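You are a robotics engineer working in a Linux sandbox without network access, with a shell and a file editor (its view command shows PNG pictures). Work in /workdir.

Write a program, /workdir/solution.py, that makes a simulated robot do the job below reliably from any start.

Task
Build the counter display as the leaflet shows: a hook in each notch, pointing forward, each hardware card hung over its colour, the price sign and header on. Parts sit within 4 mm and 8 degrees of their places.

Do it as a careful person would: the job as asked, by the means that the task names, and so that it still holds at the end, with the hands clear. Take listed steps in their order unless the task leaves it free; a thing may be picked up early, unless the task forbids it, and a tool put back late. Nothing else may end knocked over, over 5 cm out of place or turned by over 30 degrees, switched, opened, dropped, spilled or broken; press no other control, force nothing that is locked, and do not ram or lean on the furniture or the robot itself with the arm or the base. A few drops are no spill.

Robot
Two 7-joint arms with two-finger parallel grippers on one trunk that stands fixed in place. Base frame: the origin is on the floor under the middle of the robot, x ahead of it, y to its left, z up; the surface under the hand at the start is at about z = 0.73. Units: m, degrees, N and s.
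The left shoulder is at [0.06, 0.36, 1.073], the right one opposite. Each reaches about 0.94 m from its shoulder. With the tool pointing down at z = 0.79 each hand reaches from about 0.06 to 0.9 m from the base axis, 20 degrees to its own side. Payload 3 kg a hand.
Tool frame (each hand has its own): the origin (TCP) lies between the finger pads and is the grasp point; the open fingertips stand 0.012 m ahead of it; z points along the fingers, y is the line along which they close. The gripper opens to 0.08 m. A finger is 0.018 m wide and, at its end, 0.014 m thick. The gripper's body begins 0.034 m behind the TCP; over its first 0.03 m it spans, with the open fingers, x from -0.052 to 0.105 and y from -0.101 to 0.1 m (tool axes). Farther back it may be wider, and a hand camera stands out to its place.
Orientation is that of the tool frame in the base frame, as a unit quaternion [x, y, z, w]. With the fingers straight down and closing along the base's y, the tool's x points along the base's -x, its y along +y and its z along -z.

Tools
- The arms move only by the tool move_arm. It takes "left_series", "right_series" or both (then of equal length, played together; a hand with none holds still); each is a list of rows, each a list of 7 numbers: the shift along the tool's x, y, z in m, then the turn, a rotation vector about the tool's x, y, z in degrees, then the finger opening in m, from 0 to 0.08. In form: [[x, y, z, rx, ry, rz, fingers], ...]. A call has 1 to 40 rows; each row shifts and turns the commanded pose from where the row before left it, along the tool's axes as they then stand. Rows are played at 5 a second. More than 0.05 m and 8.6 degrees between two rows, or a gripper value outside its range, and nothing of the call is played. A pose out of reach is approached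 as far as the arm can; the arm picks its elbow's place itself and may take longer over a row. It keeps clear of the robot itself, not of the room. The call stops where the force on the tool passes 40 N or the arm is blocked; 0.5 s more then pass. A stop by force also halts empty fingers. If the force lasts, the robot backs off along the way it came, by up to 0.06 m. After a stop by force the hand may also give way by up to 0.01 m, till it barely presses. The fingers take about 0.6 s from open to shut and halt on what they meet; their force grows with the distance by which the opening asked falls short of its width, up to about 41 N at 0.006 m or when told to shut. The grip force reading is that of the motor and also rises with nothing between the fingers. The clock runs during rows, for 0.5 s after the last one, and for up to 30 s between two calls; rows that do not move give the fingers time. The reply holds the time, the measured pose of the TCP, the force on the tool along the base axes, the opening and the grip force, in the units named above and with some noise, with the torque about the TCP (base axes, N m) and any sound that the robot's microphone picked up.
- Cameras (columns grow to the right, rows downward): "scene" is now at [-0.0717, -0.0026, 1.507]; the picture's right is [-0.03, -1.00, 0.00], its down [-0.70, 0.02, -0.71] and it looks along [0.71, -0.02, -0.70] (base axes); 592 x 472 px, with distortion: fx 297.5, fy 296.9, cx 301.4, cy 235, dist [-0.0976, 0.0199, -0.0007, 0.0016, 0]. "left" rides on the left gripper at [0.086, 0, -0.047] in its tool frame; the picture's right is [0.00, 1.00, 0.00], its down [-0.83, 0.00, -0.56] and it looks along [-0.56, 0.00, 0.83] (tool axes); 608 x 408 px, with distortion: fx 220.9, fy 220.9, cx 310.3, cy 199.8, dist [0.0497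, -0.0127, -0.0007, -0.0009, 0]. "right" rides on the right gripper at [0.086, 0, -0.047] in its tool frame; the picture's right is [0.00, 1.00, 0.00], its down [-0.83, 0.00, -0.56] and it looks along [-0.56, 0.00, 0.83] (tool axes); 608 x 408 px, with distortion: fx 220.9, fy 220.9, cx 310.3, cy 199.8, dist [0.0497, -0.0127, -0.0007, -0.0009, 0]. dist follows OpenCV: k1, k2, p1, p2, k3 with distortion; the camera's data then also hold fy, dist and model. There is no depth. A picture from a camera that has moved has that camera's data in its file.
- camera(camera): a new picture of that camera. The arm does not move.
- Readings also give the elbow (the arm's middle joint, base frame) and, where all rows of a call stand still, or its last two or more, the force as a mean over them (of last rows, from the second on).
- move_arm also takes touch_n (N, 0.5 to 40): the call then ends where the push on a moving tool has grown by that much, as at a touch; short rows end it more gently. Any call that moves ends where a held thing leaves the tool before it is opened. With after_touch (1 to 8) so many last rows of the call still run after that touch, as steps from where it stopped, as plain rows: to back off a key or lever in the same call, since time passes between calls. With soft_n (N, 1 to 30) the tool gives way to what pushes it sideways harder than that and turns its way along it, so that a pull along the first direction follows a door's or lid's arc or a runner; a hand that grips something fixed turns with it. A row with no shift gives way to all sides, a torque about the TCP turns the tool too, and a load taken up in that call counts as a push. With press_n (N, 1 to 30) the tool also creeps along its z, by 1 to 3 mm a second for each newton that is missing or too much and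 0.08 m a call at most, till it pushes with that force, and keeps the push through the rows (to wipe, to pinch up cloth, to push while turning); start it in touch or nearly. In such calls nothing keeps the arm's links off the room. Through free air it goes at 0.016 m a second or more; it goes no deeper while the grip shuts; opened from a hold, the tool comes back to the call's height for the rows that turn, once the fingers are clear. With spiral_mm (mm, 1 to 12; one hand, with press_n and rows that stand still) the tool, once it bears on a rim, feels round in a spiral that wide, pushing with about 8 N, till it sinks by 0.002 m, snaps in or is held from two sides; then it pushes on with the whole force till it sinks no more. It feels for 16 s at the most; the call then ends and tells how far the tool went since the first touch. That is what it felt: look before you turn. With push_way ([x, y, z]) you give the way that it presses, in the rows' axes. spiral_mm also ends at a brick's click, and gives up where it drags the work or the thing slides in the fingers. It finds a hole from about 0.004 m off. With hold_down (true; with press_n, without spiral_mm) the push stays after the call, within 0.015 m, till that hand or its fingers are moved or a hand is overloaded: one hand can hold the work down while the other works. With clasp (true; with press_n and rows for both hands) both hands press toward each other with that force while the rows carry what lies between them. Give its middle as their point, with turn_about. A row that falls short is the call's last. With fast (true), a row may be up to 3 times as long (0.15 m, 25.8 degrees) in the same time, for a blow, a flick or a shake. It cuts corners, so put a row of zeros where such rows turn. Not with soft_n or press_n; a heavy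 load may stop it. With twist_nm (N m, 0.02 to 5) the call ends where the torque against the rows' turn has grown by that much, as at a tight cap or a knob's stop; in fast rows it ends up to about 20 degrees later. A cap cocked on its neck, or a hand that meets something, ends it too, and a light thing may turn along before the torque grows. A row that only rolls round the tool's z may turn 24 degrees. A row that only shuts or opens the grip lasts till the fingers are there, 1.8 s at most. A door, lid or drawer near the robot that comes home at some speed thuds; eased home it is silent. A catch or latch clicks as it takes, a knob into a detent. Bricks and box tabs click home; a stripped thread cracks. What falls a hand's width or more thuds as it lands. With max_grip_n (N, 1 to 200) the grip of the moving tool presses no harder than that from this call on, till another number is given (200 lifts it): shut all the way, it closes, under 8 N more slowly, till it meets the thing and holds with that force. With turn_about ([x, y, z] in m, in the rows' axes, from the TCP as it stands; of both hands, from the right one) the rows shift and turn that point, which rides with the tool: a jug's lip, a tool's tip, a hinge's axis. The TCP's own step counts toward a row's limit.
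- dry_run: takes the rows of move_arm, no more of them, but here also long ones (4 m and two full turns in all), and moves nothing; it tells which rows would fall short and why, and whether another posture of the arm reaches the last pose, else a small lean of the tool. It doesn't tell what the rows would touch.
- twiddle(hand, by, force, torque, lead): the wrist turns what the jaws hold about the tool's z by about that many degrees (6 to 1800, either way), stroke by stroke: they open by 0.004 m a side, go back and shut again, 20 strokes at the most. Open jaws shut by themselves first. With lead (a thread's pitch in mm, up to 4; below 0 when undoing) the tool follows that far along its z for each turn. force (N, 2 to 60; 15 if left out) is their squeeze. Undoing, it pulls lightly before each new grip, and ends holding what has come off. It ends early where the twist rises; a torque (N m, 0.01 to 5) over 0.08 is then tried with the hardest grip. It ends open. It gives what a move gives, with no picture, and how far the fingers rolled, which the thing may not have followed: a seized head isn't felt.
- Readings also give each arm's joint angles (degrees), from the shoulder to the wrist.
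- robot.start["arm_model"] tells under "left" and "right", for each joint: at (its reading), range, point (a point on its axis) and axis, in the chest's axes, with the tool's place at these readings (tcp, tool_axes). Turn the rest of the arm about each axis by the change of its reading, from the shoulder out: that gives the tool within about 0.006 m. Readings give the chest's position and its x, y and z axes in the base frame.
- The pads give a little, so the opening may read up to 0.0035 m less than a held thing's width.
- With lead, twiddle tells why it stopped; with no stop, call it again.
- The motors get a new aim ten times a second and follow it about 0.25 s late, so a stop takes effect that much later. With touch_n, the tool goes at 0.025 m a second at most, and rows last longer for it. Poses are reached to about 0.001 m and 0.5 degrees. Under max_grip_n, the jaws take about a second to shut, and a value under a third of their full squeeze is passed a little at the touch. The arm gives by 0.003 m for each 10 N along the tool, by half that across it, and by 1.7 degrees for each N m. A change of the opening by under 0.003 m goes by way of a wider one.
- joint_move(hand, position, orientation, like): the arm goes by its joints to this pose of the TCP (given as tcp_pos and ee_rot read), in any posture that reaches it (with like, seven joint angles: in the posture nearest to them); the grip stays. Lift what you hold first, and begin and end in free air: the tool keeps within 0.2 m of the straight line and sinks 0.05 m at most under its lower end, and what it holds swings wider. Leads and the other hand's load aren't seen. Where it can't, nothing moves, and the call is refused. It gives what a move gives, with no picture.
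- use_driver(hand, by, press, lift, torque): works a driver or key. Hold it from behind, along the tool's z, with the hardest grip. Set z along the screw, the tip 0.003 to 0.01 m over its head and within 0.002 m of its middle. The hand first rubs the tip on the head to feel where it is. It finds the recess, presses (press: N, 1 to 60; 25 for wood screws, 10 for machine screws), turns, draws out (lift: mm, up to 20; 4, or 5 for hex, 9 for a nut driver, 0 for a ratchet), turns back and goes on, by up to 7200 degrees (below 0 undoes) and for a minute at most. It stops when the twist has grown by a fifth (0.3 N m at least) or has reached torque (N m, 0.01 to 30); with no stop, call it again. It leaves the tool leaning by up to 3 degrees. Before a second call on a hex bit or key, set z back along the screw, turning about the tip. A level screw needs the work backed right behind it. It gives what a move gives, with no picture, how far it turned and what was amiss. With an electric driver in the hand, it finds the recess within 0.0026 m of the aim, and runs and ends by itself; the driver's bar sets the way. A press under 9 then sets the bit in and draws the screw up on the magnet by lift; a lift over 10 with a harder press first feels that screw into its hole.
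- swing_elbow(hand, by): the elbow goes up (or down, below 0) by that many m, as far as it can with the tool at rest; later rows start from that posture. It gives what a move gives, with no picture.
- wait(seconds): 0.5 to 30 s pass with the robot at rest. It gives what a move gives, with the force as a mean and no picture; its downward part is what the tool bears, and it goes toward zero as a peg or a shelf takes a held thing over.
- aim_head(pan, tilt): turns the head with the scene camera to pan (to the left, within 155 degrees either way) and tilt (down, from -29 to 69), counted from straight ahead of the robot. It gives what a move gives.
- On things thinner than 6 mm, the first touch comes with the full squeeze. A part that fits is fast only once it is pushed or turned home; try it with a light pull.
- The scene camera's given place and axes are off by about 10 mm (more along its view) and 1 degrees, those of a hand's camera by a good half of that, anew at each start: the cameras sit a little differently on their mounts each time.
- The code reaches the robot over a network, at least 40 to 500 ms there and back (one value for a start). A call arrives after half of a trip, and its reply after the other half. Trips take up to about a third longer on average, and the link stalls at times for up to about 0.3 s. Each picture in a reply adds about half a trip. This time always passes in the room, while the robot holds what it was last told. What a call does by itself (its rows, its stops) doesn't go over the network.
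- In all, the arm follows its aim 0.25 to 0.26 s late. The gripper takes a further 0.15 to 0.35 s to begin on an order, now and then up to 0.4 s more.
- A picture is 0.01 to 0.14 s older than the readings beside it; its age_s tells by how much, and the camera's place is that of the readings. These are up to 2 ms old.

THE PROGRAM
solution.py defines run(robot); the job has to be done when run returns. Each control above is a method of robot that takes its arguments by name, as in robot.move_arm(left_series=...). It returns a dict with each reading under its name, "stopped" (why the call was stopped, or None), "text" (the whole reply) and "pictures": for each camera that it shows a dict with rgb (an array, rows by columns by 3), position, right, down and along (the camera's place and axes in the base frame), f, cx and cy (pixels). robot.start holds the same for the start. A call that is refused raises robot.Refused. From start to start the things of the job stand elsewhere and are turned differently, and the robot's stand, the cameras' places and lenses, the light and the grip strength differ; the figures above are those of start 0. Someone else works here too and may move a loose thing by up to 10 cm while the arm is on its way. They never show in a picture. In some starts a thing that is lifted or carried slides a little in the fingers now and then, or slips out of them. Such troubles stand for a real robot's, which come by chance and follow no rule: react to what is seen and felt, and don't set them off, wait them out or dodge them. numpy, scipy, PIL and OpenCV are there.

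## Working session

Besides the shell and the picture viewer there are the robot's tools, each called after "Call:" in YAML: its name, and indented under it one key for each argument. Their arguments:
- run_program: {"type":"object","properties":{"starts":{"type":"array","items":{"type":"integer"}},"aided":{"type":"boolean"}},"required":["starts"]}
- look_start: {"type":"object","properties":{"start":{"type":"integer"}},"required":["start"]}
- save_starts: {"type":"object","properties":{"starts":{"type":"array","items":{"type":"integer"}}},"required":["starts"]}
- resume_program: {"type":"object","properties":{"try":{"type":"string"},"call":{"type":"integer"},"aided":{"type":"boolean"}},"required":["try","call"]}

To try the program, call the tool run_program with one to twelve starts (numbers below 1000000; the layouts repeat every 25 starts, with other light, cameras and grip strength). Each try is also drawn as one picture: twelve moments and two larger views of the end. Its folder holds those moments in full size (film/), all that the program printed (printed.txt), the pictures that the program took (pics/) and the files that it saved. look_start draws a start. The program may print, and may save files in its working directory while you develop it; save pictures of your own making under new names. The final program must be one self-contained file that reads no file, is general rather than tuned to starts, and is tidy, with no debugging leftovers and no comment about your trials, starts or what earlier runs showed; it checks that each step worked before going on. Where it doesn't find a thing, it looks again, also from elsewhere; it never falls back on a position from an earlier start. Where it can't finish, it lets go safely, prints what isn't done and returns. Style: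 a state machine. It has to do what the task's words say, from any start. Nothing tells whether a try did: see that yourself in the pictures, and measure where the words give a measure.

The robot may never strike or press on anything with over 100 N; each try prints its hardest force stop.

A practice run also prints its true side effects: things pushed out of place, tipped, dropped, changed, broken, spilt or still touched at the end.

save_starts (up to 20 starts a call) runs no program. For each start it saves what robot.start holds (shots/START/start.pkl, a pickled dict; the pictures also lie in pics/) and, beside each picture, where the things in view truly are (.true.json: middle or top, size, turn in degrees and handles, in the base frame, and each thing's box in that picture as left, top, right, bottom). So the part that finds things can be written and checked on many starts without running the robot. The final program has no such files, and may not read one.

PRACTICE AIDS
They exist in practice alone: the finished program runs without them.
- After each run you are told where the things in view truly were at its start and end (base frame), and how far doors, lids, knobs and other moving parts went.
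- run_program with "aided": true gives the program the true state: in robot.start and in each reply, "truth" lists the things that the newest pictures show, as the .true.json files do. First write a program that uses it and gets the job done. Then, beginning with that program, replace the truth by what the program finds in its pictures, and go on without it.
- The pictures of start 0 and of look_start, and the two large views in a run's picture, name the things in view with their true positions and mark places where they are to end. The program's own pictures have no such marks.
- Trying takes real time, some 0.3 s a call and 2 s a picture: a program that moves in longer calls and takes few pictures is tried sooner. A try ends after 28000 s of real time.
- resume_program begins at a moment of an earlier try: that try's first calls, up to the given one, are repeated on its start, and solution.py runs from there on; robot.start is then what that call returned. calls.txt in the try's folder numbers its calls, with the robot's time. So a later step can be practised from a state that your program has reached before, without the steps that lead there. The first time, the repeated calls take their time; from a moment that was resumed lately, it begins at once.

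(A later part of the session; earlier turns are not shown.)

```bash
cd /workdir && wc -l src/*.py dev/*.py && cat src/a_geom.py src/b_kin.py
```

```text
   107 src/a_geom.py
   109 src/b_kin.py
   176 src/c_shape.py
   159 src/d_kit.py
   243 src/e_view.py
    58 src/f_world.py
   202 src/f_z_find.py
   198 src/g_arm.py
   194 src/h_plan.py
    46 dev/ba.py
    40 dev/c1.py
    36 dev/c2.py
    25 dev/c3.py
    11 dev/c4.py
     7 dev/common.py
    15 dev/data.py
    80 dev/exp1.py
    43 dev/exp2.py
    47 dev/explib.py
    20 dev/f1.py
    36 dev/fake.py
    22 dev/k1.py
    16 dev/k2.py
    14 dev/k3.py
    29 dev/kin0.py
    14 dev/m0.py
    50 dev/m1.py
   114 dev/m2.py
    20 dev/m3.py
    18 dev/o1.py
    13 dev/o2.py
     9 dev/sn.py
    10 dev/t_far.py
    25 dev/t_ik.py
     6 dev/t_kit.py
    13 dev/t_plan.py
    27 dev/viz.py
  2252 total
import copy
import enum
import functools
import itertools

import cv2
import numpy as np
from scipy.optimize import least_squares
from scipy.spatial.transform import Rotation

X, Y, Z = np.eye(3)


# ---------------------------------------------------------------- rigid motions

def unit(v):
    v = np.asarray(v, float)
    return v / np.maximum(np.linalg.norm(v, axis=-1, keepdims=True), 1e-12)


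def pose(position=(0, 0, 0), rotation=None):
    T = np.eye(4)
    T[:3, 3] = position
    if rotation is not None:
        T[:3, :3] = rotation
    return T


def shift(x=0.0, y=0.0, z=0.0):
    return pose((x, y, z))


def turn(axis, degrees):
    return pose(rotation=Rotation.from_rotvec(unit(axis) * np.radians(degrees)).as_matrix())


def twist(v):
    """Pose from a shift and a rotation vector, or a stack of them."""
    T = np.tile(np.eye(4), v.shape[:-1] + (1, 1))
    T[..., :3, :3], T[..., :3, 3] = Rotation.from_rotvec(v[..., 3:]).as_matrix(), v[..., :3]
    return T


def spread_of(shifts, turns):
    """Sizes of a twist, from mm and degrees."""
    return np.r_[np.ones(3) * shifts / 1000, np.radians(np.ones(3) * turns)]


def untwist(T):
    return np.r_[T[:3, 3], Rotation.from_matrix(T[:3, :3]).as_rotvec()]


def inv(T):
    out = np.zeros_like(T)
    out[..., :3, :3] = np.swapaxes(T[..., :3, :3], -1, -2)
    out[..., :3, 3] = -np.einsum("...ij,...j->...i", out[..., :3, :3], T[..., :3, 3])
    out[..., 3, 3] = 1
    return out


def apply(T, points):
    return np.asarray(points) @ T[:3, :3].T + T[:3, 3]


def moved(T, offset):
    """The pose shifted along the base axes."""
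    out = T.copy()
    out[..., :3, 3] += offset
    return out


def gap(A, B):
    """Distance (m) and angle (degrees) between two poses."""
    cosine = (np.trace(A[:3, :3].T @ B[:3, :3]) - 1) / 2
    return float(np.linalg.norm(A[:3, 3] - B[:3, 3])), float(np.degrees(np.arccos(np.clip(cosine, -1, 1))))


def between(A, B, share):
    rotation = Rotation.from_matrix(A[:3, :3].T @ B[:3, :3]).as_rotvec()
    return pose(A[:3, 3] + share * (B[:3, 3] - A[:3, 3]),
                A[:3, :3] @ Rotation.from_rotvec(rotation * share).as_matrix())


def angle(a, b):
    return float(np.degrees(np.arccos(np.clip(unit(a) @ unit(b), -1, 1))))


def frame(position, z, x):
    """Pose with the given z axis whose x axis is as near as possible to x."""
    z = unit(z)
    x = unit(np.asarray(x, float) - z * (z @ x))
    return pose(position, np.column_stack([x, np.cross(z, x), z]))


def cross(a, b):
    return np.stack([a[..., 1] * b[..., 2] - a[..., 2] * b[..., 1],
                     a[..., 2] * b[..., 0] - a[..., 0] * b[..., 2],
                     a[..., 0] * b[..., 1] - a[..., 1] * b[..., 0]], -1)


def rotation_vectors(R):
    """Rotation vectors of a stack of rotation matrices."""
    v = 0.5 * np.stack([R[:, 2, 1] - R[:, 1, 2], R[:, 0, 2] - R[:, 2, 0], R[:, 1, 0] - R[:, 0, 1]], -1)
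    sine = np.linalg.norm(v, axis=1)
    cosine = (np.trace(R, axis1=1, axis2=2) - 1) / 2
    return v * (np.arctan2(sine, cosine) / np.maximum(sine, 1e-9))[:, None]


# ---------------------------------------------------------------- arm kinematics

class Chain:
    """Kinematics of one arm; every method takes a stack of postures (radians)."""

    def __init__(self, model, chest):
        axes, points = [], []
        T = chest
        for axis, point, at in zip(model["axis"], model["point"], model["at"]):
            axes.append(T[:3, :3] @ unit(axis))
            points.append(apply(T, point))
            T = T @ pose(point) @ turn(axis, -at) @ pose(-np.array(point))
        self.axes, self.points = np.array(axes), np.array(points)
        self.home = T @ pose(model["tcp"], Rotation.from_matrix(np.array(model["tool_axes"]).T).as_matrix())
        self.low, self.high = np.radians(model["range"]).T
        self.shoulder = self.points[1]
        self.skew = np.array([np.cross(np.eye(3), a) for a in self.axes])
        self.skew2 = self.skew @ self.skew
        self.inward = np.sign(self.axes[0, 2])
        elbow, wrist = self.points[[3, 5]]
        balls = [(4, elbow + share * (wrist - elbow) + side * self.axes[5], 0.062)
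                 for share in (0, 0.25, 0.5, 0.75, 1) for side in ((-0.06, 0, 0.06) if share > 0.4 else (0,))]
        back = apply(self.home, (0, 0, -0.207))
        balls += [(5, back + out * self.home[:3, 2], 0.052) for out in (-0.03, 0.01, 0.05)]
        self.ball_links, self.ball_points, self.ball_radii = map(np.array, zip(*balls))

    def links(self, Q):
        """Displacement of each link from the zero posture."""
        R = np.eye(3) + np.sin(Q)[..., None, None] * self.skew + (1 - np.cos(Q))[..., None, None] * self.skew2
        T = np.zeros(Q.shape + (4, 4))
        T[..., :3, :3] = R
        T[..., :3, 3] = self.points - np.einsum("nkij,kj->nki", R, self.points)
        T[..., 3, 3] = 1
        for k in range(1, 7):
            T[:, k] = T[:, k - 1] @ T[:, k]
        return T

    def tool(self, Q):
        return self.links(Q)[:, 6] @ self.home

    def balls(self, Q):
        """Centres of the balls that cover the forearm and the wrist."""
        L = self.links(Q)[:, self.ball_links]
        return np.einsum("nkij,kj->nki", L[..., :3, :3], self.ball_points) + L[..., :3, 3]

    def strain(self, Q):
        """Grows as joints near their stops, the arm straightens or the elbow sinks."""
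        near = np.degrees(np.minimum(Q - self.low, self.high - Q))
        near[:, 3] -= 20
        elbow = self.balls(Q)[:, 0, 2] - self.shoulder[2]
        return (np.maximum(1 - near / 30, 0) ** 2).sum(1) + np.maximum(0.08 - elbow, 0) * 3 + 0.1 * np.abs(Q[:, 2])

    def ease(self, targets):
        """A quick guess at how well the arm reaches tool poses: 0 at best, minus infinity if too far."""
        along_tool = targets[..., :3, 2]
        arm = targets[..., :3, 3] - 0.207 * along_tool - self.shoulder
        ahead = (arm * along_tool).sum(-1)
        length = np.linalg.norm(arm, axis=-1)
        stretch = np.hypot(ahead, np.sqrt(np.maximum(length ** 2 - ahead ** 2, 0)) - 0.088)
        ease = (-np.maximum(stretch - 0.66, 0) * 10 - np.maximum(-ahead / length - 0.1, 0) * 2
                - np.maximum(along_tool[..., 2] + 0.3, 0))
        return np.where((stretch < 0.717) & (ahead > -0.75 * length), ease, -np.inf)

    def seeds(self, targets):
        """Several elbow-up postures to start from for each target: (targets, seeds, joints)."""
        way = targets[:, :3, 3] - 0.2 * targets[:, :3, 2] - self.shoulder
        Q = np.tile(np.radians([[0, 35, 0, 90, roll, 45, -45] for roll in (0, -65, 65, -135, 135)]), (len(targets), 1, 1))
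        Q[..., 0] = self.inward * np.arctan2(way[:, 1], way[:, 0])[:, None]
        spins = np.radians(np.arange(-195, 110, 30))
        trials = np.repeat(Q[:, :, None], len(spins), 2)
        trials[..., 6] = spins
        R = self.tool(trials.reshape(-1, 7))[:, :3, :3].reshape(*trials.shape[:3], 3, 3)
        Q[..., 6] = spins[np.einsum("nskij,nij->nsk", R, targets[:, :3, :3]).argmax(2)]
        return Q

    def solve(self, targets, seeds, rounds=40):
        """Postures near the seeds that reach the targets, and which of them do."""
        Q = np.array(seeds, float)
        targets = np.broadcast_to(targets, (len(Q), 4, 4))
        low, high = self.low + np.radians(5), self.high - np.radians(5)
        low[3], high[5] = np.radians((35, 125))
        lever = 0.25
        live = np.arange(len(Q))
        reached = np.zeros(len(Q), bool)
        for _ in range(rounds):
            q = Q[live] = np.clip(Q[live], low, high)
            L = self.links(q)
            T = L[:, 6] @ self.home
            spin = rotation_vectors(targets[live, :3, :3] @ T[:, :3, :3].transpose(0, 2, 1))
            error = np.hstack([targets[live, :3, 3] - T[:, :3, 3], lever * spin])
            size = np.linalg.norm(error, axis=1)
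            reached[live] = size < 2e-4
            going = size >= 2e-4
            if not going.any():
                break
            live, q, L, T, error, size = (a[going] for a in (live, q, L, T, error, size))
            axes = np.einsum("nkij,kj->nki", L[..., :3, :3], self.axes)
            points = np.einsum("nkij,kj->nki", L[..., :3, :3], self.points) + L[..., :3, 3]
            J = np.concatenate([cross(axes, T[:, None, :3, 3] - points), lever * axes], 2)
            damping = (1e-5 + 0.05 * size ** 2)[:, None, None] * np.eye(6)
            free = np.ones_like(q)
            for _ in range(2):
                W = J * free[..., None]
                step = (W @ np.linalg.solve(W.transpose(0, 2, 1) @ W + damping, error[..., None]))[..., 0]
                free = free * ~(((q <= low) & (step < 0)) | ((q >= high) & (step > 0)))
            Q[live] = q + step * np.minimum(1, 0.5 / np.maximum(np.abs(step).max(1, keepdims=True), 1e-9))
        return Q, reached
```

```bash
cd /workdir && cat src/c_shape.py src/d_kit.py
```

```text
# ---------------------------------------------------------------- solids

Paint = enum.IntEnum("Paint", "ANY BOARD TABLE TEAL ORANGE BROWN WHITE BLACK STEEL RED YELLOW BLUE GREEN", start=0)


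def box(x, y, z):
    """Middle and half size (m) of a box given by its extents in mm; one number means plus and minus."""
    spans = np.array([(-s, s) if np.isscalar(s) else sorted(s) for s in (x, y, z)]) / 1000
    return spans.mean(1), (spans[:, 1] - spans[:, 0]) / 2


def tube(x, y, outer, inner, z):
    """The four walls of an upright rectangular tube; half sizes in mm."""
    (ox, oy), (ix, iy) = outer, inner
    return [box((x + s * ix, x + s * ox), (y - oy, y + oy), z) for s in (-1, 1)] + \
           [box((x - ox, x + ox), (y + s * iy, y + s * oy), z) for s in (-1, 1)]


def along(a, b, spacing):
    count = max(1, round(np.linalg.norm(b - a) / spacing))
    return a + (b - a) * (np.arange(count)[:, None] + 0.5) / count


def separation(A, a, B, b):
    """Gap within each pair of boxes (poses and half sizes) along its best separating axis."""
    R = A[:, :3, :3].transpose(0, 2, 1) @ B[:, :3, :3]
    t = np.einsum("nij,ni->nj", A[:, :3, :3], B[:, :3, 3] - A[:, :3, 3])
    S = np.abs(R)
    faces_a = np.abs(t) - a - np.einsum("nij,nj->ni", S, b)
    faces_b = np.abs(np.einsum("nij,ni->nj", R, t)) - b - np.einsum("nij,ni->nj", S, a)
    i, j = [1, 2, 0], [2, 0, 1]
    edges = (np.abs(t[:, j, None] * R[:, i] - t[:, i, None] * R[:, j])
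             - a[:, i, None] * S[:, j] - a[:, j, None] * S[:, i]
             - b[:, None, i] * S[:, :, j] - b[:, None, j] * S[:, :, i])
    sine = np.sqrt(np.maximum(1 - R ** 2, 1e-9))
    edges = np.where(sine > 0.05, edges / sine, -1).reshape(-1, 9)
    return np.hstack([faces_a, faces_b, edges]).max(1)


class Boxes:
    """A set of boxes, for distances and lines of sight."""

    def __init__(self, poses=(), halves=(), paints=Paint.ANY):
        self.poses = np.array(poses, float).reshape(-1, 4, 4)
        self.halves = np.array(halves, float).reshape(-1, 3)
        self.paints = np.zeros(len(self.halves), int) + paints

    def __add__(self, other):
        return Boxes(np.concatenate([self.poses, other.poses]), np.concatenate([self.halves, other.halves]),
                     np.concatenate([self.paints, other.paints]))

    def __len__(self):
        return len(self.halves)

    def only(self, which):
        return Boxes(self.poses[which], self.halves[which], self.paints[which])

    def grown(self, by):
        return Boxes(self.poses, self.halves + by, self.paints)

    def carried(self, T):
        return Boxes(T @ self.poses, self.halves, self.paints)

    def corners(self):
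        signs = np.array(list(itertools.product((-1, 1), repeat=3)))
        return (signs * self.halves[:, None]) @ self.poses[:, :3, :3].transpose(0, 2, 1) + self.poses[:, None, :3, 3]

    def gaps(self, poses, other, most):
        """Least gap to the other boxes when these are carried to each of the poses, capped at `most`."""
        least = np.full(len(poses), float(most))
        if not len(poses) or not len(self) or not len(other):
            return least
        mine = (poses[:, None] @ self.poses).reshape(-1, 4, 4)
        halves = np.tile(self.halves, (len(poses), 1))
        extent = np.einsum("nij,nj->ni", np.abs(mine[:, :3, :3]), halves) + most
        low, high = mine[:, :3, 3] - extent, mine[:, :3, 3] + extent
        corners = other.corners()
        their_low, their_high = corners.min(1), corners.max(1)
        near = np.flatnonzero(((their_low < high.max(0)) & (their_high > low.min(0))).all(1))
        close = np.ones((len(mine), len(near)), bool)
        for k in range(3):
            close &= (low[:, k, None] < their_high[near, k]) & (high[:, k, None] > their_low[near, k])
        n, m = np.nonzero(close)
        np.minimum.at(least, n // len(self), separation(mine[n], halves[n], other.poses[near[m]], other.halves[near[m]]))
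        return least

    def local(self, points):
        """Each point in the frame of each box: (points, boxes, 3)."""
        R = self.poses[:, :3, :3]
        flat = points @ R.transpose(1, 0, 2).reshape(3, -1)
        return flat.reshape(len(points), -1, 3) - np.einsum("bi,bij->bj", self.poses[:, :3, 3], R)

    def distances(self, points):
        """Signed distance of each point from each box."""
        d = np.abs(self.local(points)) - self.halves
        out = np.maximum(d, 0)
        deepest = np.maximum(np.maximum(d[..., 0], d[..., 1]), d[..., 2])
        return np.sqrt(np.einsum("pbi,pbi->pb", out, out)) + np.minimum(deepest, 0)

    def distance(self, points):
        return self.distances(points).min(1) if len(self) else np.ones(len(points))

    def hide(self, points, eye):
        """Which points lie behind a box as seen from the eye."""
        if not len(self) or not len(points):
            return np.zeros(len(points), bool)
        start = self.local(points)
        way = self.local(eye[None]) - start
        way[np.abs(way) < 1e-9] = 1e-9
        a, b = (-self.halves - start) / way, (self.halves - start) / way
        enter, leave = np.minimum(a, b).max(2), np.maximum(a, b).min(2)
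        return ((enter < leave) & (leave > 0) & (enter < 1)).any(1)


def boxes_of(*boxes, paint=Paint.ANY):
    return Boxes([pose(middle) for middle, _ in boxes], [half for _, half in boxes], paint)


def painted(groups):
    return sum((boxes_of(*boxes, paint=paint) for paint, boxes in groups.items()), Boxes())


class Shape:
    """A rigid thing made of painted boxes, steel rods and clear boxes, with prints and lines on it.

    It holds points on its edges (with their tangents) and on its skin (with their normals and paints)."""

    def __init__(self, bodies, prints=(), lines=(), rods=(), clear=(), spacing=0.003):
        self.opaque, prints = painted(bodies), painted(dict(prints))
        rods = [(np.array(a) / 1000, np.array(b) / 1000, r / 1000) for a, b, r in rods]
        bars = Boxes([frame((a + b) / 2, b - a, Y) for a, b, _ in rods],
                     [(r, r, np.linalg.norm(b - a) / 2) for a, b, r in rods], Paint.STEEL)
        self.solid = self.opaque + bars + boxes_of(*clear)
        self.shown = self.opaque + bars + prints
        edges = [self.box_edges(T[:3, 3], half, spacing) for T, half in zip(self.opaque.poses, self.opaque.halves)]
        edges = np.concatenate(edges)
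        edges = [edges[np.unique(np.round(edges / 1e-4), axis=0, return_index=True)[1]]]
        rims = [(a, b, side * r) for a, b, r in rods for side in (-1, 1)]
        for a, b, r in [(np.array(a) / 1000, np.array(b) / 1000, 0) for a, b in lines] + rims:
            points = along(a, b, spacing)
            edges.append(np.c_[points, np.tile(unit(b - a), (len(points), 1)), np.full(len(points), r)])
        edges = np.concatenate(edges)
        self.points, self.tangents, self.radii = edges[:, :3], edges[:, 3:6], edges[:, 6]
        self.spacing = spacing
        self.skin, self.normals, self.paints, self.area = self.scatter(3000)
        self.corners = self.solid.corners().reshape(-1, 3)
        self.low, self.high = self.corners.min(0), self.corners.max(0)
        self.middle = (self.low + self.high) / 2

    def box_edges(self, middle, half, spacing):
        """Points on those edges of one box that are also edges of the whole."""
        found = []
        for k in range(3):
            t, u, v = np.roll(np.eye(3), -k, 0)
            for su, sv in itertools.product((-1, 1), repeat=2):
                corner = middle + half * (su * u + sv * v)
                points = along(corner - half * t, corner + half * t, spacing)
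                filled = sum(self.opaque.distance(points + 5e-5 * (a * u + b * v)) < 1e-9
                             for a, b in itertools.product((-1, 1), repeat=2))
                points = points[filled % 2 == 1]
                found.append(np.c_[points, np.tile(t, (len(points), 1)), np.zeros(len(points))])
        return np.concatenate(found)

    def scatter(self, count):
        """Points strewn over the outer faces, with their normals and paints, and the area that each stands for."""
        random = np.random.default_rng(0)
        halves = self.shown.halves
        areas = 8 * halves.prod(1, keepdims=True) / halves
        which, axis = np.divmod(random.choice(areas.size, count, p=areas.ravel() / areas.sum()), 3)
        normals = np.eye(3)[axis] * random.choice((-1, 1), (count, 1))
        points = np.where(normals == 0, random.uniform(-1, 1, (count, 3)), normals) * halves[which]
        R, middles = self.shown.poses[which, :3, :3], self.shown.poses[which, :3, 3]
        points, normals = np.einsum("nij,nj->ni", R, points) + middles, np.einsum("nij,nj->ni", R, normals)
        outer = self.shown.distance(points + 5e-5 * normals) > 0
        return points[outer], normals[outer], self.shown.paints[which][outer], areas.sum() / count


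# ---------------------------------------------------------------- the hand and the kit (sizes in mm)

FINGER_SPARE = 0.004
STANDOFF = 0.06


HAND_BODY = boxes_of(box(19, 101, (-50, -35)), box(24, 103, (-105, -46)), box((-53, -20), 20, (-80, -36)),
                     box((76, 114), 17, (-84, -42)), box((20, 95), 10, (-108, -70)), box(44, 100, (-150, -104)))


def finger_boxes(opening):
    steps = (((0, 14.6), (-6, 12.5)), ((5, 20), (-14, -1)), ((9, 26), (-26, -11)), ((10, 27), (-42, -20)))
    return boxes_of(*[box(9 + (z[1] < -5), side * (500 * opening + np.array(y)), z) for side in (-1, 1) for y, z in steps])


def hand_boxes(opening, sweep=0.0, margin=0.0):
    """Fingers, palm and wrist in the tool frame, drawn back by `sweep`; `margin` pads all but the fingers."""
    hand = finger_boxes(opening) + HAND_BODY.grown(margin)
    return Boxes(moved(hand.poses, -Z * sweep / 2), hand.halves + Z * sweep / 2)


class Grips:
    """Ways to hold a part: poses of the tool in the part's frame, the widths held and their merits."""

    def __init__(self, poses, widths, merits):
        self.poses, self.widths, self.merits = poses, widths, merits

    def __len__(self):
        return len(self.widths)

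    def only(self, which):
        return Grips(self.poses[which], self.widths[which], self.merits[which])

    def gaps(self, T, obstacles, most, sweep=STANDOFF):
        """Room that the open hand has on its way to or from each grip on a part at T."""
        room = np.zeros(len(self))
        for width in np.unique(self.widths):
            these = self.widths == width
            hand = hand_boxes(min(width + 2 * FINGER_SPARE, 0.08), sweep, 0.004)
            room[these] = hand.gaps(T @ self.poses[these], obstacles, most)
        return room


class Kind:
    """A kind of part.

    holds: (point, closing axis, width, merit) of the places where the fingers may take it
    twins: the motions that leave it looking the same
    stable, shaky: those of its axes that may point up; it is set aside only with a stable one up
    """

    def __init__(self, name, shape, holds, twins, stable, shaky):
        self.name, self.shape, self.holds = name, shape, holds
        self.twins = [np.eye(4)] + twins
        self.rests = [self.resting(up) for up in (*stable, *shaky)]
        self.stable = self.rests[:len(stable)]

    def resting(self, up):
        """Its pose on a level surface, with its middle over the origin."""
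        T = inv(frame(self.shape.middle, up, np.roll(up, 1)))
        return moved(T, -Z * apply(T, self.shape.corners)[:, 2].min())

    def grips(self):
        pad = np.array([(x, 0, z) for x in np.linspace(-8, 8, 13) for z in np.linspace(-5, 11, 13)]) / 1000
        found = []
        for point, axis, width, merit in self.holds:
            point, width = np.array(point) / 1000, width / 1000
            facing = frame(point, np.roll(axis, 1), np.roll(axis, 2))
            poses = np.array([facing @ turn(Y, degrees) @ shift(z=depth) for degrees in range(0, 360, 15)
                              for depth in np.arange(-16, 2, 1.2) / 1000])
            touched = np.einsum("nij,pj->npi", poses[:, :3, :3], pad + Y * (width / 2 - 4e-4)) + poses[:, None, :3, 3]
            touched = (self.shape.solid.distance(touched.reshape(-1, 3)) < 0).reshape(len(poses), -1)
            count = touched.sum(1)
            centre = touched @ pad / np.maximum(count, 1)[:, None]
            spread = np.sqrt(np.maximum(touched @ (pad ** 2).sum(1) / np.maximum(count, 1) - (centre ** 2).sum(1), 0))
            bite = np.where(touched, 0.012 - pad[:, 2], 0).max(1)
            merits = merit + spread / 0.006 + np.minimum(bite, 0.012) / 0.012
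            free = ((count >= 4) & (spread > 0.002) & (bite > 0.003)
                    & (hand_boxes(width + 0.001, 0, 0.004).gaps(poses, self.shape.solid, 0.001) > 3e-4))
            found += [(T @ turn(Z, roll), width, m) for T, m in zip(poses[free], merits[free]) for roll in (0, 180)]
        grips = Grips(*map(np.array, zip(*found)))
        return grips.only(grips.gaps(np.eye(4), self.shape.solid, 0.001) > 3e-4)


def polygon(corners):
    return list(zip(corners, np.roll(corners, 1, 0)))


def card_shape(colour):
    turns = np.radians(np.arange(0, 360, 30))
    lines = []
    for x in (-1.15, 1.15):
        lines += polygon(np.c_[np.full(len(turns), x), 5.3 * np.cos(turns), HOLE_Z + 5.3 * np.sin(turns)])
        lines += [((x, -23, z), (x, 23, z)) for z in (14, 23)]
    return Shape({colour: [box(1, 23, 46)]},
                 {Paint.TEAL: [box(1.1, 23, (14, 23))],
                  Paint.ANY: [box(1.1, 4.5, (HOLE_Z - 4.5, HOLE_Z + 4.5)), box(1.1, 11, (-30, 6))]},
                 lines, clear=[box(7, 15.5, (-34.2, 10.2))])


HALF_TURN = [turn(Z, 180)]
POST_Y = (-150, 150)
NOTCH_Y = (-102, -34, 34, 102)
PATCHES = {Paint.RED: 102, Paint.YELLOW: 34, Paint.BLUE: -34, Paint.GREEN: -102}
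PATCH_X, PLINTH_TOP, SOCKET_X, SLOT_X = 55, 16, 85, 23
SHOULDER, BAR_HEIGHT, HOLE_Z = 150, 20, 32

POST = Kind("post", Shape({Paint.BROWN: [box(9, 9, (0, SHOULDER)), box(6, 6, (SHOULDER, 187)), box(4.7, 4.7, (187, 190))]}),
            [((0, 0, z), axis, 18, -abs(z - 95) / 300) for z in (25, 70, 100, 130) for axis in (X, Y)]
            + [((0, 0, 172), axis, 12, -0.4) for axis in (X, Y)],
            [turn(Z, degrees) for degrees in (90, 180, 270)], [X], [Z])

PRICE = Kind("price sign", Shape({Paint.WHITE: [box(2, 35, (0, 42))]}, {Paint.ANY: [box(2.1, 26, (7, 35))]}),
             [((0, y, 32), X, 4, -abs(y) / 100) for y in (-20, 0, 20)] + [((0, 0, z), Y, 70, -0.3) for z in (18, 31)],
             HALF_TURN, [], [Z, X, Y])

CROSSBAR = Kind("crossbar", Shape({Paint.WHITE: [box(7, 138, (0, BAR_HEIGHT))]
                                   + [wall for y in POST_Y for wall in tube(0, y, (12, 12), (6.5, 6.5), (0, BAR_HEIGHT))]
                                   + [box(7, (y + s * 10, y + s * 13), (BAR_HEIGHT, 24)) for y in NOTCH_Y for s in (-1, 1)]}),
                [((0, y, 11), X, 14, -abs(y) / 250) for y in (-118, -68, -34, 0, 34, 68, 118)]
                + [((0, y, 11), X, 24, -0.8) for y in POST_Y]
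                + [((0, y, 10), Z, 20, -0.2 - abs(y) / 250) for y in (-68, 0, 68)],
                HALF_TURN, [Z, X], [-Z])

HEADER = Kind("header", Shape({Paint.TEAL: [box(3, 138, (17, 66))],
                               Paint.ORANGE: [box(12, (y - 12, y + 12), (0, 30)) for y in POST_Y]}),
              [((0, y, 54), X, 6, -abs(y) / 250) for y in (-110, -70, -35, 0, 35, 70, 110)]
              + [((0, y, 41.5), Z, 49, -0.2 - abs(y) / 250) for y in (-70, 0, 70)],
              HALF_TURN, [Z], [X])

HOOK = Kind("hook", Shape({Paint.BLACK: [box(10.5, 8, (21, 24)), box((7.6, 10.5), 8, (0, 21)), box((-10.5, -7.6), 8, (0, 21))]},
                          rods=[((-10.5, 0, 3.3), (-59, 0, 3.3), 1.6), ((-59, 0, 3.3), (-68, 0, 8.8), 1.6)],
                          spacing=0.002),
            [((0, 0, 17), Y, 16, 0), ((0, 0, 15), X, 21, 0)], [], [Z, Y, -Y], [-Z])

CARD = Kind("card", card_shape(Paint.ANY),
            [((0, 0, z), Y, 46, 0) for z in (-34, -14, 6)] + [((x, 0, -12), Y, 31, 0) for x in (-4, 4)]
            + [((x, y, -12), Z, 44.4, -0.1) for x in (-4, 4) for y in (-8, 8)],
            HALF_TURN, [X], [Z, -Z, Y])

PLINTH = Shape({Paint.TEAL: [box((7.5, 116.5), 169.5, (0, PLINTH_TOP))],
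                Paint.ORANGE: [wall for y in POST_Y for wall in tube(SOCKET_X, y, (14.3, 14.3), (11.3, 11.3), (PLINTH_TOP, 52))]
                + tube(SLOT_X, 0, (6.6, 40), (2.8, 36.5), (PLINTH_TOP, 24.6))},
               {colour: [box((PATCH_X - 11, PATCH_X + 11), (y - 21, y + 21), (PLINTH_TOP, PLINTH_TOP + 1))]
                for colour, y in PATCHES.items()},
               [line for y in PATCHES.values() for line in polygon([(PATCH_X + 11 * a, y + 21 * b, PLINTH_TOP + 1.01)
                                                                    for a, b in ((-1, -1), (1, -1), (1, 1), (-1, 1))])],
               spacing=0.004)

BOARD = Shape({Paint.BOARD: [box(170, 440, (-10, 0))]}, spacing=0.01)
HOLDERS = boxes_of(*[wall for y in (240, 320) for wall in tube(100, y, (17.7, 17.7), (11, 11), (0, 22.4))],
                   *[box((x - 5.5, x + 5.5), (y - 29, y + 29), (0, 10.5)) for x in (-12, 84) for y in (-255, -345)],
                   *tube(-100, -300, (6, 41), (3, 37), (0, 10.3)),
                   *[box((-85, -35), (y - 5, y + 5), (0, 8)) for y in (-68, 68)], paint=Paint.BROWN)
TABLE = boxes_of(box((-210, 550), 600, (-60, -10)), paint=Paint.TABLE)
LEAFLET = Shape({Paint.WHITE: [box((0, 4), 210, (0, 297))]}, spacing=0.01)
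```

```bash
cd /workdir && cat src/e_view.py src/f_world.py
```

```text
# ---------------------------------------------------------------- pictures and edge fitting

# Each paint as it looks in shade and in full light, with the light made neutral.
PALETTE = {Paint.BOARD: ((121, 99, 65), (148, 125, 88)), Paint.TABLE: ((70, 81, 70), (82, 102, 94)),
           Paint.TEAL: ((29, 38, 34), (44, 61, 63)), Paint.ORANGE: ((45, 12, 3), (120, 50, 20)),
           Paint.BROWN: ((54, 34, 17), (84, 59, 36)), Paint.WHITE: ((137, 127, 105), (189, 187, 171)),
           Paint.BLACK: ((20, 17, 14), (34, 33, 32)), Paint.STEEL: ((96, 81, 63), (136, 123, 107)),
           Paint.RED: ((154, 24, 20), (142, 52, 50)), Paint.YELLOW: ((201, 169, 26), (190, 167, 60)),
           Paint.BLUE: ((33, 70, 150), (56, 86, 148)), Paint.GREEN: ((38, 102, 48), (60, 110, 70))}


def colour_features(rgb):
    """Brightness, red against green and yellow against blue, all as logarithms."""
    return np.log(np.float32(rgb) + 6) @ np.float32([[1 / 3, 1, 0.5], [1 / 3, -1, 0.5], [1 / 3, 0, -1]])


def colour_model(paint):
    """Middle of a paint's colours and the matrix that scales their scatter to one."""
    if paint is Paint.ANY:
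        return np.float32([4.3, 0, 0.2]), np.diag(np.float32([1.2, 3, 2.5]))
    dull, bright = colour_features(PALETTE[paint])
    middle, span = (dull + bright) / 2, (bright - dull) / 2
    vivid = 1 + np.linalg.norm(middle[1:])
    scatter = np.diag([0.25, 0.04 * vivid, 0.06 * vivid]) ** 2 + np.outer(span, span)
    return middle, np.linalg.cholesky(np.linalg.inv(scatter)).astype(np.float32)


MIDDLES, SCALES = map(np.array, zip(*map(colour_model, Paint)))


def given_pose(picture):
    axes = np.column_stack([picture["right"], picture["down"], picture["along"]])
    return pose(picture["position"], Rotation.from_matrix(axes).as_matrix())


class Lens:
    """A camera; `correction` tells how it truly sits, relative to the place that its pictures give."""

    def __init__(self, picture):
        self.height, self.width = picture["rgb"].shape[:2]
        self.focus = np.array([picture["f"], picture.get("fy", picture["f"])])
        self.centre = np.array([picture["cx"], picture["cy"]])
        self.dist = np.array(picture.get("dist", np.zeros(5)), float)
        self.correction, self.balance = np.eye(4), np.zeros(3, np.float32)
        pixels = np.stack(np.meshgrid(np.arange(0, self.width, 2), np.arange(0, self.height, 2)), -1) + 0.5
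        self.grid = np.ascontiguousarray(self.rays(pixels).T.reshape(3, *pixels.shape[:2]), np.float32)

    def rays(self, pixels):
        matrix = np.array([[self.focus[0], 0, self.centre[0]], [0, self.focus[1], self.centre[1]], [0, 0, 1]])
        flat = cv2.undistortPoints(np.asarray(pixels, float).reshape(-1, 1, 2), matrix, self.dist)[:, 0]
        return unit(np.c_[flat, np.ones(len(flat))])

    def project(self, x, y, z):
        """Columns and rows of points in the camera's frame, and which of them fall inside the picture."""
        k1, k2, p1, p2, k3 = self.dist.tolist()
        (fx, fy), (cx, cy) = self.focus.tolist(), self.centre.tolist()
        depth = np.maximum(z, 1e-3)
        x, y = x / depth, y / depth
        r2 = np.minimum(x * x + y * y, 3.5)
        radial = 1 + r2 * (k1 + r2 * (k2 + r2 * k3)) + 2 * (p1 * y + p2 * x)
        u, v = (x * radial + p2 * r2) * fx + cx, (y * radial + p1 * r2) * fy + cy
        return u, v, (z > 0.015) & (u > 2) & (v > 2) & (u < self.width - 3) & (v < self.height - 3)


class View:
    """One picture; `blockers` are the parts of the robot that it may show."""

    def __init__(self, picture, lens, blockers=Boxes()):
        self.rgb = np.ascontiguousarray(picture["rgb"][..., :3])
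        self.given, self.lens, self.blockers = given_pose(picture), lens, blockers
        self.tone = cv2.GaussianBlur((np.float32(self.rgb) / 255) ** 1.6, (0, 0), 0.5)
        self.costs = None

    @property
    def camera(self):
        return self.given @ self.lens.correction

    @property
    def eye(self):
        return self.camera[:3, 3]

    def project(self, points):
        """Pixels of points in the base frame, and which of them fall inside the picture."""
        C = self.camera
        u, v, inside = self.lens.project(*np.moveaxis((points - C[:3, 3]) @ C[:3, :3], -1, 0))
        return np.stack([u, v], -1), inside

    def on_level(self, pixels, z):
        rays = self.lens.rays(pixels) @ self.camera[:3, :3].T
        return self.eye + rays * ((z - self.eye[2]) / np.minimum(rays[:, 2], -1e-3))[:, None]

    def weigh_colours(self, known):
        """Find how badly each paint explains each pixel; what is known to be in view sets the white balance."""
        features = colour_features(self.rgb)
        paints = self.render(known + self.blockers)[1]
        plain = np.isin(paints, (Paint.BOARD, Paint.TABLE, Paint.TEAL))
        if plain.sum() > 1500:
            self.lens.balance = np.median(features[::2, ::2][plain] - MIDDLES[paints[plain]], axis=0)
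        features = np.ascontiguousarray((features.reshape(-1, 3) - self.lens.balance).T)
        density = np.array([scale.diagonal().prod() * (1 + ((scale.T @ (features - middle[:, None])) ** 2).sum(0) / 5) ** -4
                            for middle, scale in zip(MIDDLES, SCALES)])
        self.costs = np.int8(-16 * np.log(0.05 + density / density.mean(0)))
        self.costs[Paint.ANY] = 0

    def seen_edges(self, shape, T, others):
        """Which points on the edges of a placed shape this view shows."""
        points, tangents = self.edges(shape, T)
        shown = np.flatnonzero(self.project(points)[1] & (np.abs((tangents * unit(points - self.eye)).sum(1)) < 0.95))
        if len(shown):
            reach = np.linalg.norm(others.halves, axis=1) + np.linalg.norm(shape.high - shape.low) / 2
            sight = along(self.eye, apply(T, shape.middle), 0.03)
            others = others.only(np.linalg.norm(others.poses[:, None, :3, 3] - sight, axis=2).min(1) < reach + 0.015)
            shown = shown[~(shape.opaque.carried(T).grown(-1e-4) + others).hide(points[shown], self.eye)]
        return shown

    def edges(self, shape, T, which=slice(None)):
        """Points on the edges of a placed shape, those of rods on their rims as seen from here, and their tangents."""
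        points, tangents = apply(T, shape.points[which]), shape.tangents[which] @ T[:3, :3].T
        return points + unit(cross(tangents, points - self.eye)) * shape.radii[which, None], tangents

    def match(self, points, tangents, reach):
        """Search across each projected edge for a step in colour, up to `reach` pixels away.

        Gives the step's offset (pixels), its clarity (0 to 1), the offset's slopes with the point's place,
        and the edge's scale (pixels to the metre)."""
        pixels = self.project(points[:, None] + 1e-5 * np.eye(4, 3, -1))[0]
        pixels, slopes = pixels[:, 0], (pixels[:, 1:] - pixels[:, :1]) / 1e-5
        way = np.einsum("nji,nj->ni", slopes, tangents)
        scale, way = np.linalg.norm(way, axis=1), unit(way)
        normal = np.c_[-way[:, 1], way[:, 0]]
        steps = np.arange(-np.ceil(2 * reach) - 3, np.ceil(2 * reach) + 4) / 2
        profile = 0
        for side in (-1, 0, 1):
            at = (pixels[:, None] + side * way[:, None] + steps[:, None] * normal[:, None]).astype(np.float32)
            profile = profile + cv2.remap(self.tone, at, None, cv2.INTER_CUBIC, borderMode=cv2.BORDER_REPLICATE) / 3
        change = profile[:, 2:] - profile[:, :-2]
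        contrast = np.linalg.norm(change / (np.abs(profile[:, 1:-1]) + 0.015) ** 0.7, axis=2)[:, 1:-1]
        change = np.linalg.norm(change, axis=2)
        left, mid, right = change[:, :-2], change[:, 1:-1], change[:, 2:]
        steps = steps[2:-2]
        contrast *= (mid >= left) & (mid > right)
        best = (np.arange(len(points)), (contrast * np.exp(-(steps / reach) ** 2)).argmax(1))
        left, mid, right, contrast = left[best], mid[best], right[best], contrast[best]
        offset = steps[best[1]] + 0.25 * np.clip((right - left) / np.maximum(2 * mid - left - right, 1e-9), -1, 1)
        return offset, contrast ** 2 / (contrast ** 2 + 0.13 ** 2), np.einsum("ni,nji->nj", normal, slopes), scale

    def render(self, boxes):
        """Distance and paint of the nearest box at every second pixel."""
        C = self.camera
        size = np.array(self.lens.grid.shape[1:])
        depth, paints = np.full(size, np.inf, np.float32), np.zeros(size, np.uint8)
        corners = boxes.corners()
        pixels = self.project(corners)[0][..., ::-1] / 2
        ahead = (corners - C[:3, 3]) @ C[:3, 2] > 0.01
        pad = 2 + 0.03 * np.ptp(pixels, axis=1).max(1, keepdims=True)
        whole = ~ahead.all(1, keepdims=True)
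        lows = np.clip(np.where(whole, 0, pixels.min(1) - pad), 0, size).astype(int)
        highs = np.clip(np.where(whole, size, pixels.max(1) + pad), 0, size).astype(int)
        for k in np.flatnonzero(ahead.any(1) & (lows < highs).all(1)):
            window = np.s_[lows[k, 0]:highs[k, 0], lows[k, 1]:highs[k, 1]]
            seen_from = (inv(boxes.poses[k]) @ C).astype(np.float32)
            pace = 1 / (np.tensordot(seen_from[:3, :3], self.lens.grid[(slice(None), *window)], 1) + np.float32(1e-12))
            middle, span = -seen_from[:3, 3, None, None] * pace, np.abs(pace) * np.float32(boxes.halves[k, :, None, None])
            enter, leave = (middle - span).max(0), (middle + span).min(0)
            hit = (enter < leave) & (enter > 0) & (enter < depth[window])
            depth[window][hit], paints[window][hit] = enter[hit], boxes.paints[k]
        return depth, paints


def twist_slopes(T, points, slopes):
    """How measures with these slopes at the points change as a twist of the frame T carries the points along."""
    slopes = slopes @ T[:3, :3]
    return np.c_[slopes, cross(apply(inv(T), points), slopes)]


class Guess:
    """A shape's pose that may be off by a twist of the frame `anchor` of about the size `spread`."""

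    def __init__(self, shape, T, spread, anchor=None):
        self.shape, self.first, self.spread = shape, T, spread
        self.anchor = pose(apply(T, shape.middle)) if anchor is None else anchor
        self.change, self.covariance = np.zeros(6), np.diag(spread ** 2)
        self.edge_length = self.edge_support = 0.0

    def changed(self, change):
        return self.anchor @ twist(change) @ inv(self.anchor) @ self.first

    @property
    def pose(self):
        return self.changed(self.change)

    def doubt(self, points):
        """The greatest uncertainty (m) in the place of any of these points of the shape."""
        slopes = twist_slopes(self.anchor, np.repeat(apply(self.pose, points), 3, 0), np.tile(np.eye(3), (len(points), 1)))
        return float(np.sqrt(((slopes @ self.covariance) * slopes).sum(1).reshape(-1, 3).sum(1).max()))


def adjust(guesses, views, others, reaches=(3, 2, 2, 1.5, 1.2), lenses=(), steady=()):
    """Fit the guesses, and how the named lenses sit, to the edges in the views.

    Each view may be slightly off as well, except the steady ones, which set the frame."""
    spreads = np.array([guess.spread for guess in guesses] + [spread_of(20, 2)] * len(lenses)
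                       + [spread_of(0.4, 0.05) * (0.1 if view in steady else 1) for view in views])
    state = np.zeros_like(spreads)
    state[:len(guesses)] = [guess.change for guess in guesses]
    drifting = [copy.copy(view) for view in views]
    corrections = [lens.correction for lens in lenses]
    shown = {}
    for stage, reach in enumerate(reaches):
        H = np.diag(spreads.ravel() ** -2)
        pull = -H @ state.ravel()
        for k, guess in enumerate(guesses):
            T = guess.pose
            guess.edge_length = guess.edge_support = 0.0
            around = sum((other.shape.shown.carried(other.pose) for other in guesses if other is not guess), others)
            for n, view in enumerate(drifting):
                if stage in (0, len(reaches) // 2):
                    shown[k, n] = view.seen_edges(guess.shape, T, around.grown(-4e-4) + view.blockers)
                if not len(shown[k, n]):
                    continue
                points, tangents = view.edges(guess.shape, T, shown[k, n])
                offset, clarity, slopes, scale = view.match(points, tangents, reach)
                length = scale * guess.shape.spacing
                guess.edge_length += length.sum()
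                guess.edge_support += length @ (clarity * np.exp(-(offset / 0.9) ** 2))
                weights = 2 * np.minimum(length, 4) * clarity / (1 + (offset / (0.3 * reach)) ** 2) / (1 + (scale / 1500) ** 2)
                A = np.zeros((len(points), *state.shape))
                A[:, k] = twist_slopes(guess.anchor @ twist(guess.change), points, slopes)
                A[:, n - len(views)] = -twist_slopes(view.camera, points, slopes)
                if view.lens in lenses:
                    A[:, len(guesses) + lenses.index(view.lens)] = A[:, n - len(views)]
                A = A.reshape(len(points), -1)
                H += A.T @ (A * weights[:, None])
                pull += A.T @ (weights * offset)
        covariance = np.linalg.inv(H)
        state += (covariance @ pull).reshape(-1, 6)
        for k, guess in enumerate(guesses):
            guess.change, guess.covariance = state[k].copy(), covariance[6 * k:6 * k + 6, 6 * k:6 * k + 6]
        for lens, correction, change in zip(lenses, corrections, state[len(guesses):]):
            lens.correction = correction @ twist(change)
        for view, original, change in zip(drifting, views, state[-len(views):]):
            view.given = original.given @ twist(change)


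# ---------------------------------------------------------------- what is known of the table

class Trouble(Exception):
    """A step did not go as planned."""


class Dropped(Trouble):
    """The held part has left the fingers."""


class Part:
    def __init__(self, kind, colour=None):
        self.kind, self.colour = kind, colour
        self.shape = card_shape(colour) if colour else kind.shape
        self.name = f"{colour.name.lower()} {kind.name}" if colour else kind.name
        self.pose = None
        self.place = None

    @property
    def solid(self):
        return self.shape.solid.carried(self.pose)

    @property
    def middle(self):
        return apply(self.pose, self.shape.middle)


class World:
    """The board's pose, the leaflet and the parts; a pose is None while it is not known."""

    def __init__(self):
        self.board = None
        self.leaflet = Part(Kind("leaflet", LEAFLET, [], [], [], []))
        self.parts = ([Part(kind) for kind in (CROSSBAR, HEADER, POST, POST, PRICE)]
                      + [Part(CARD, colour) for colour in PATCHES] + [Part(HOOK) for _ in NOTCH_Y])

    def of_kind(self, kind):
        return [part for part in self.parts if part.kind is kind]

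    def known(self, *without):
        return [part for part in (self.leaflet, *self.parts) if part.pose is not None and part not in without]

    def ground(self):
        return (TABLE + BOARD.solid).carried(self.board)

    def things(self, *without):
        """All that stands on the board and the table."""
        return sum((part.solid for part in self.known(*without)), (HOLDERS + PLINTH.solid).carried(self.board))

    def obstacles(self, *without):
        return self.ground() + self.things(*without)

    def drawn(self, *without):
        """All that is known, as a camera sees it."""
        return sum((part.shape.shown.carried(part.pose) for part in self.known(*without)),
                   self.ground() + (HOLDERS + PLINTH.shown).carried(self.board))
```

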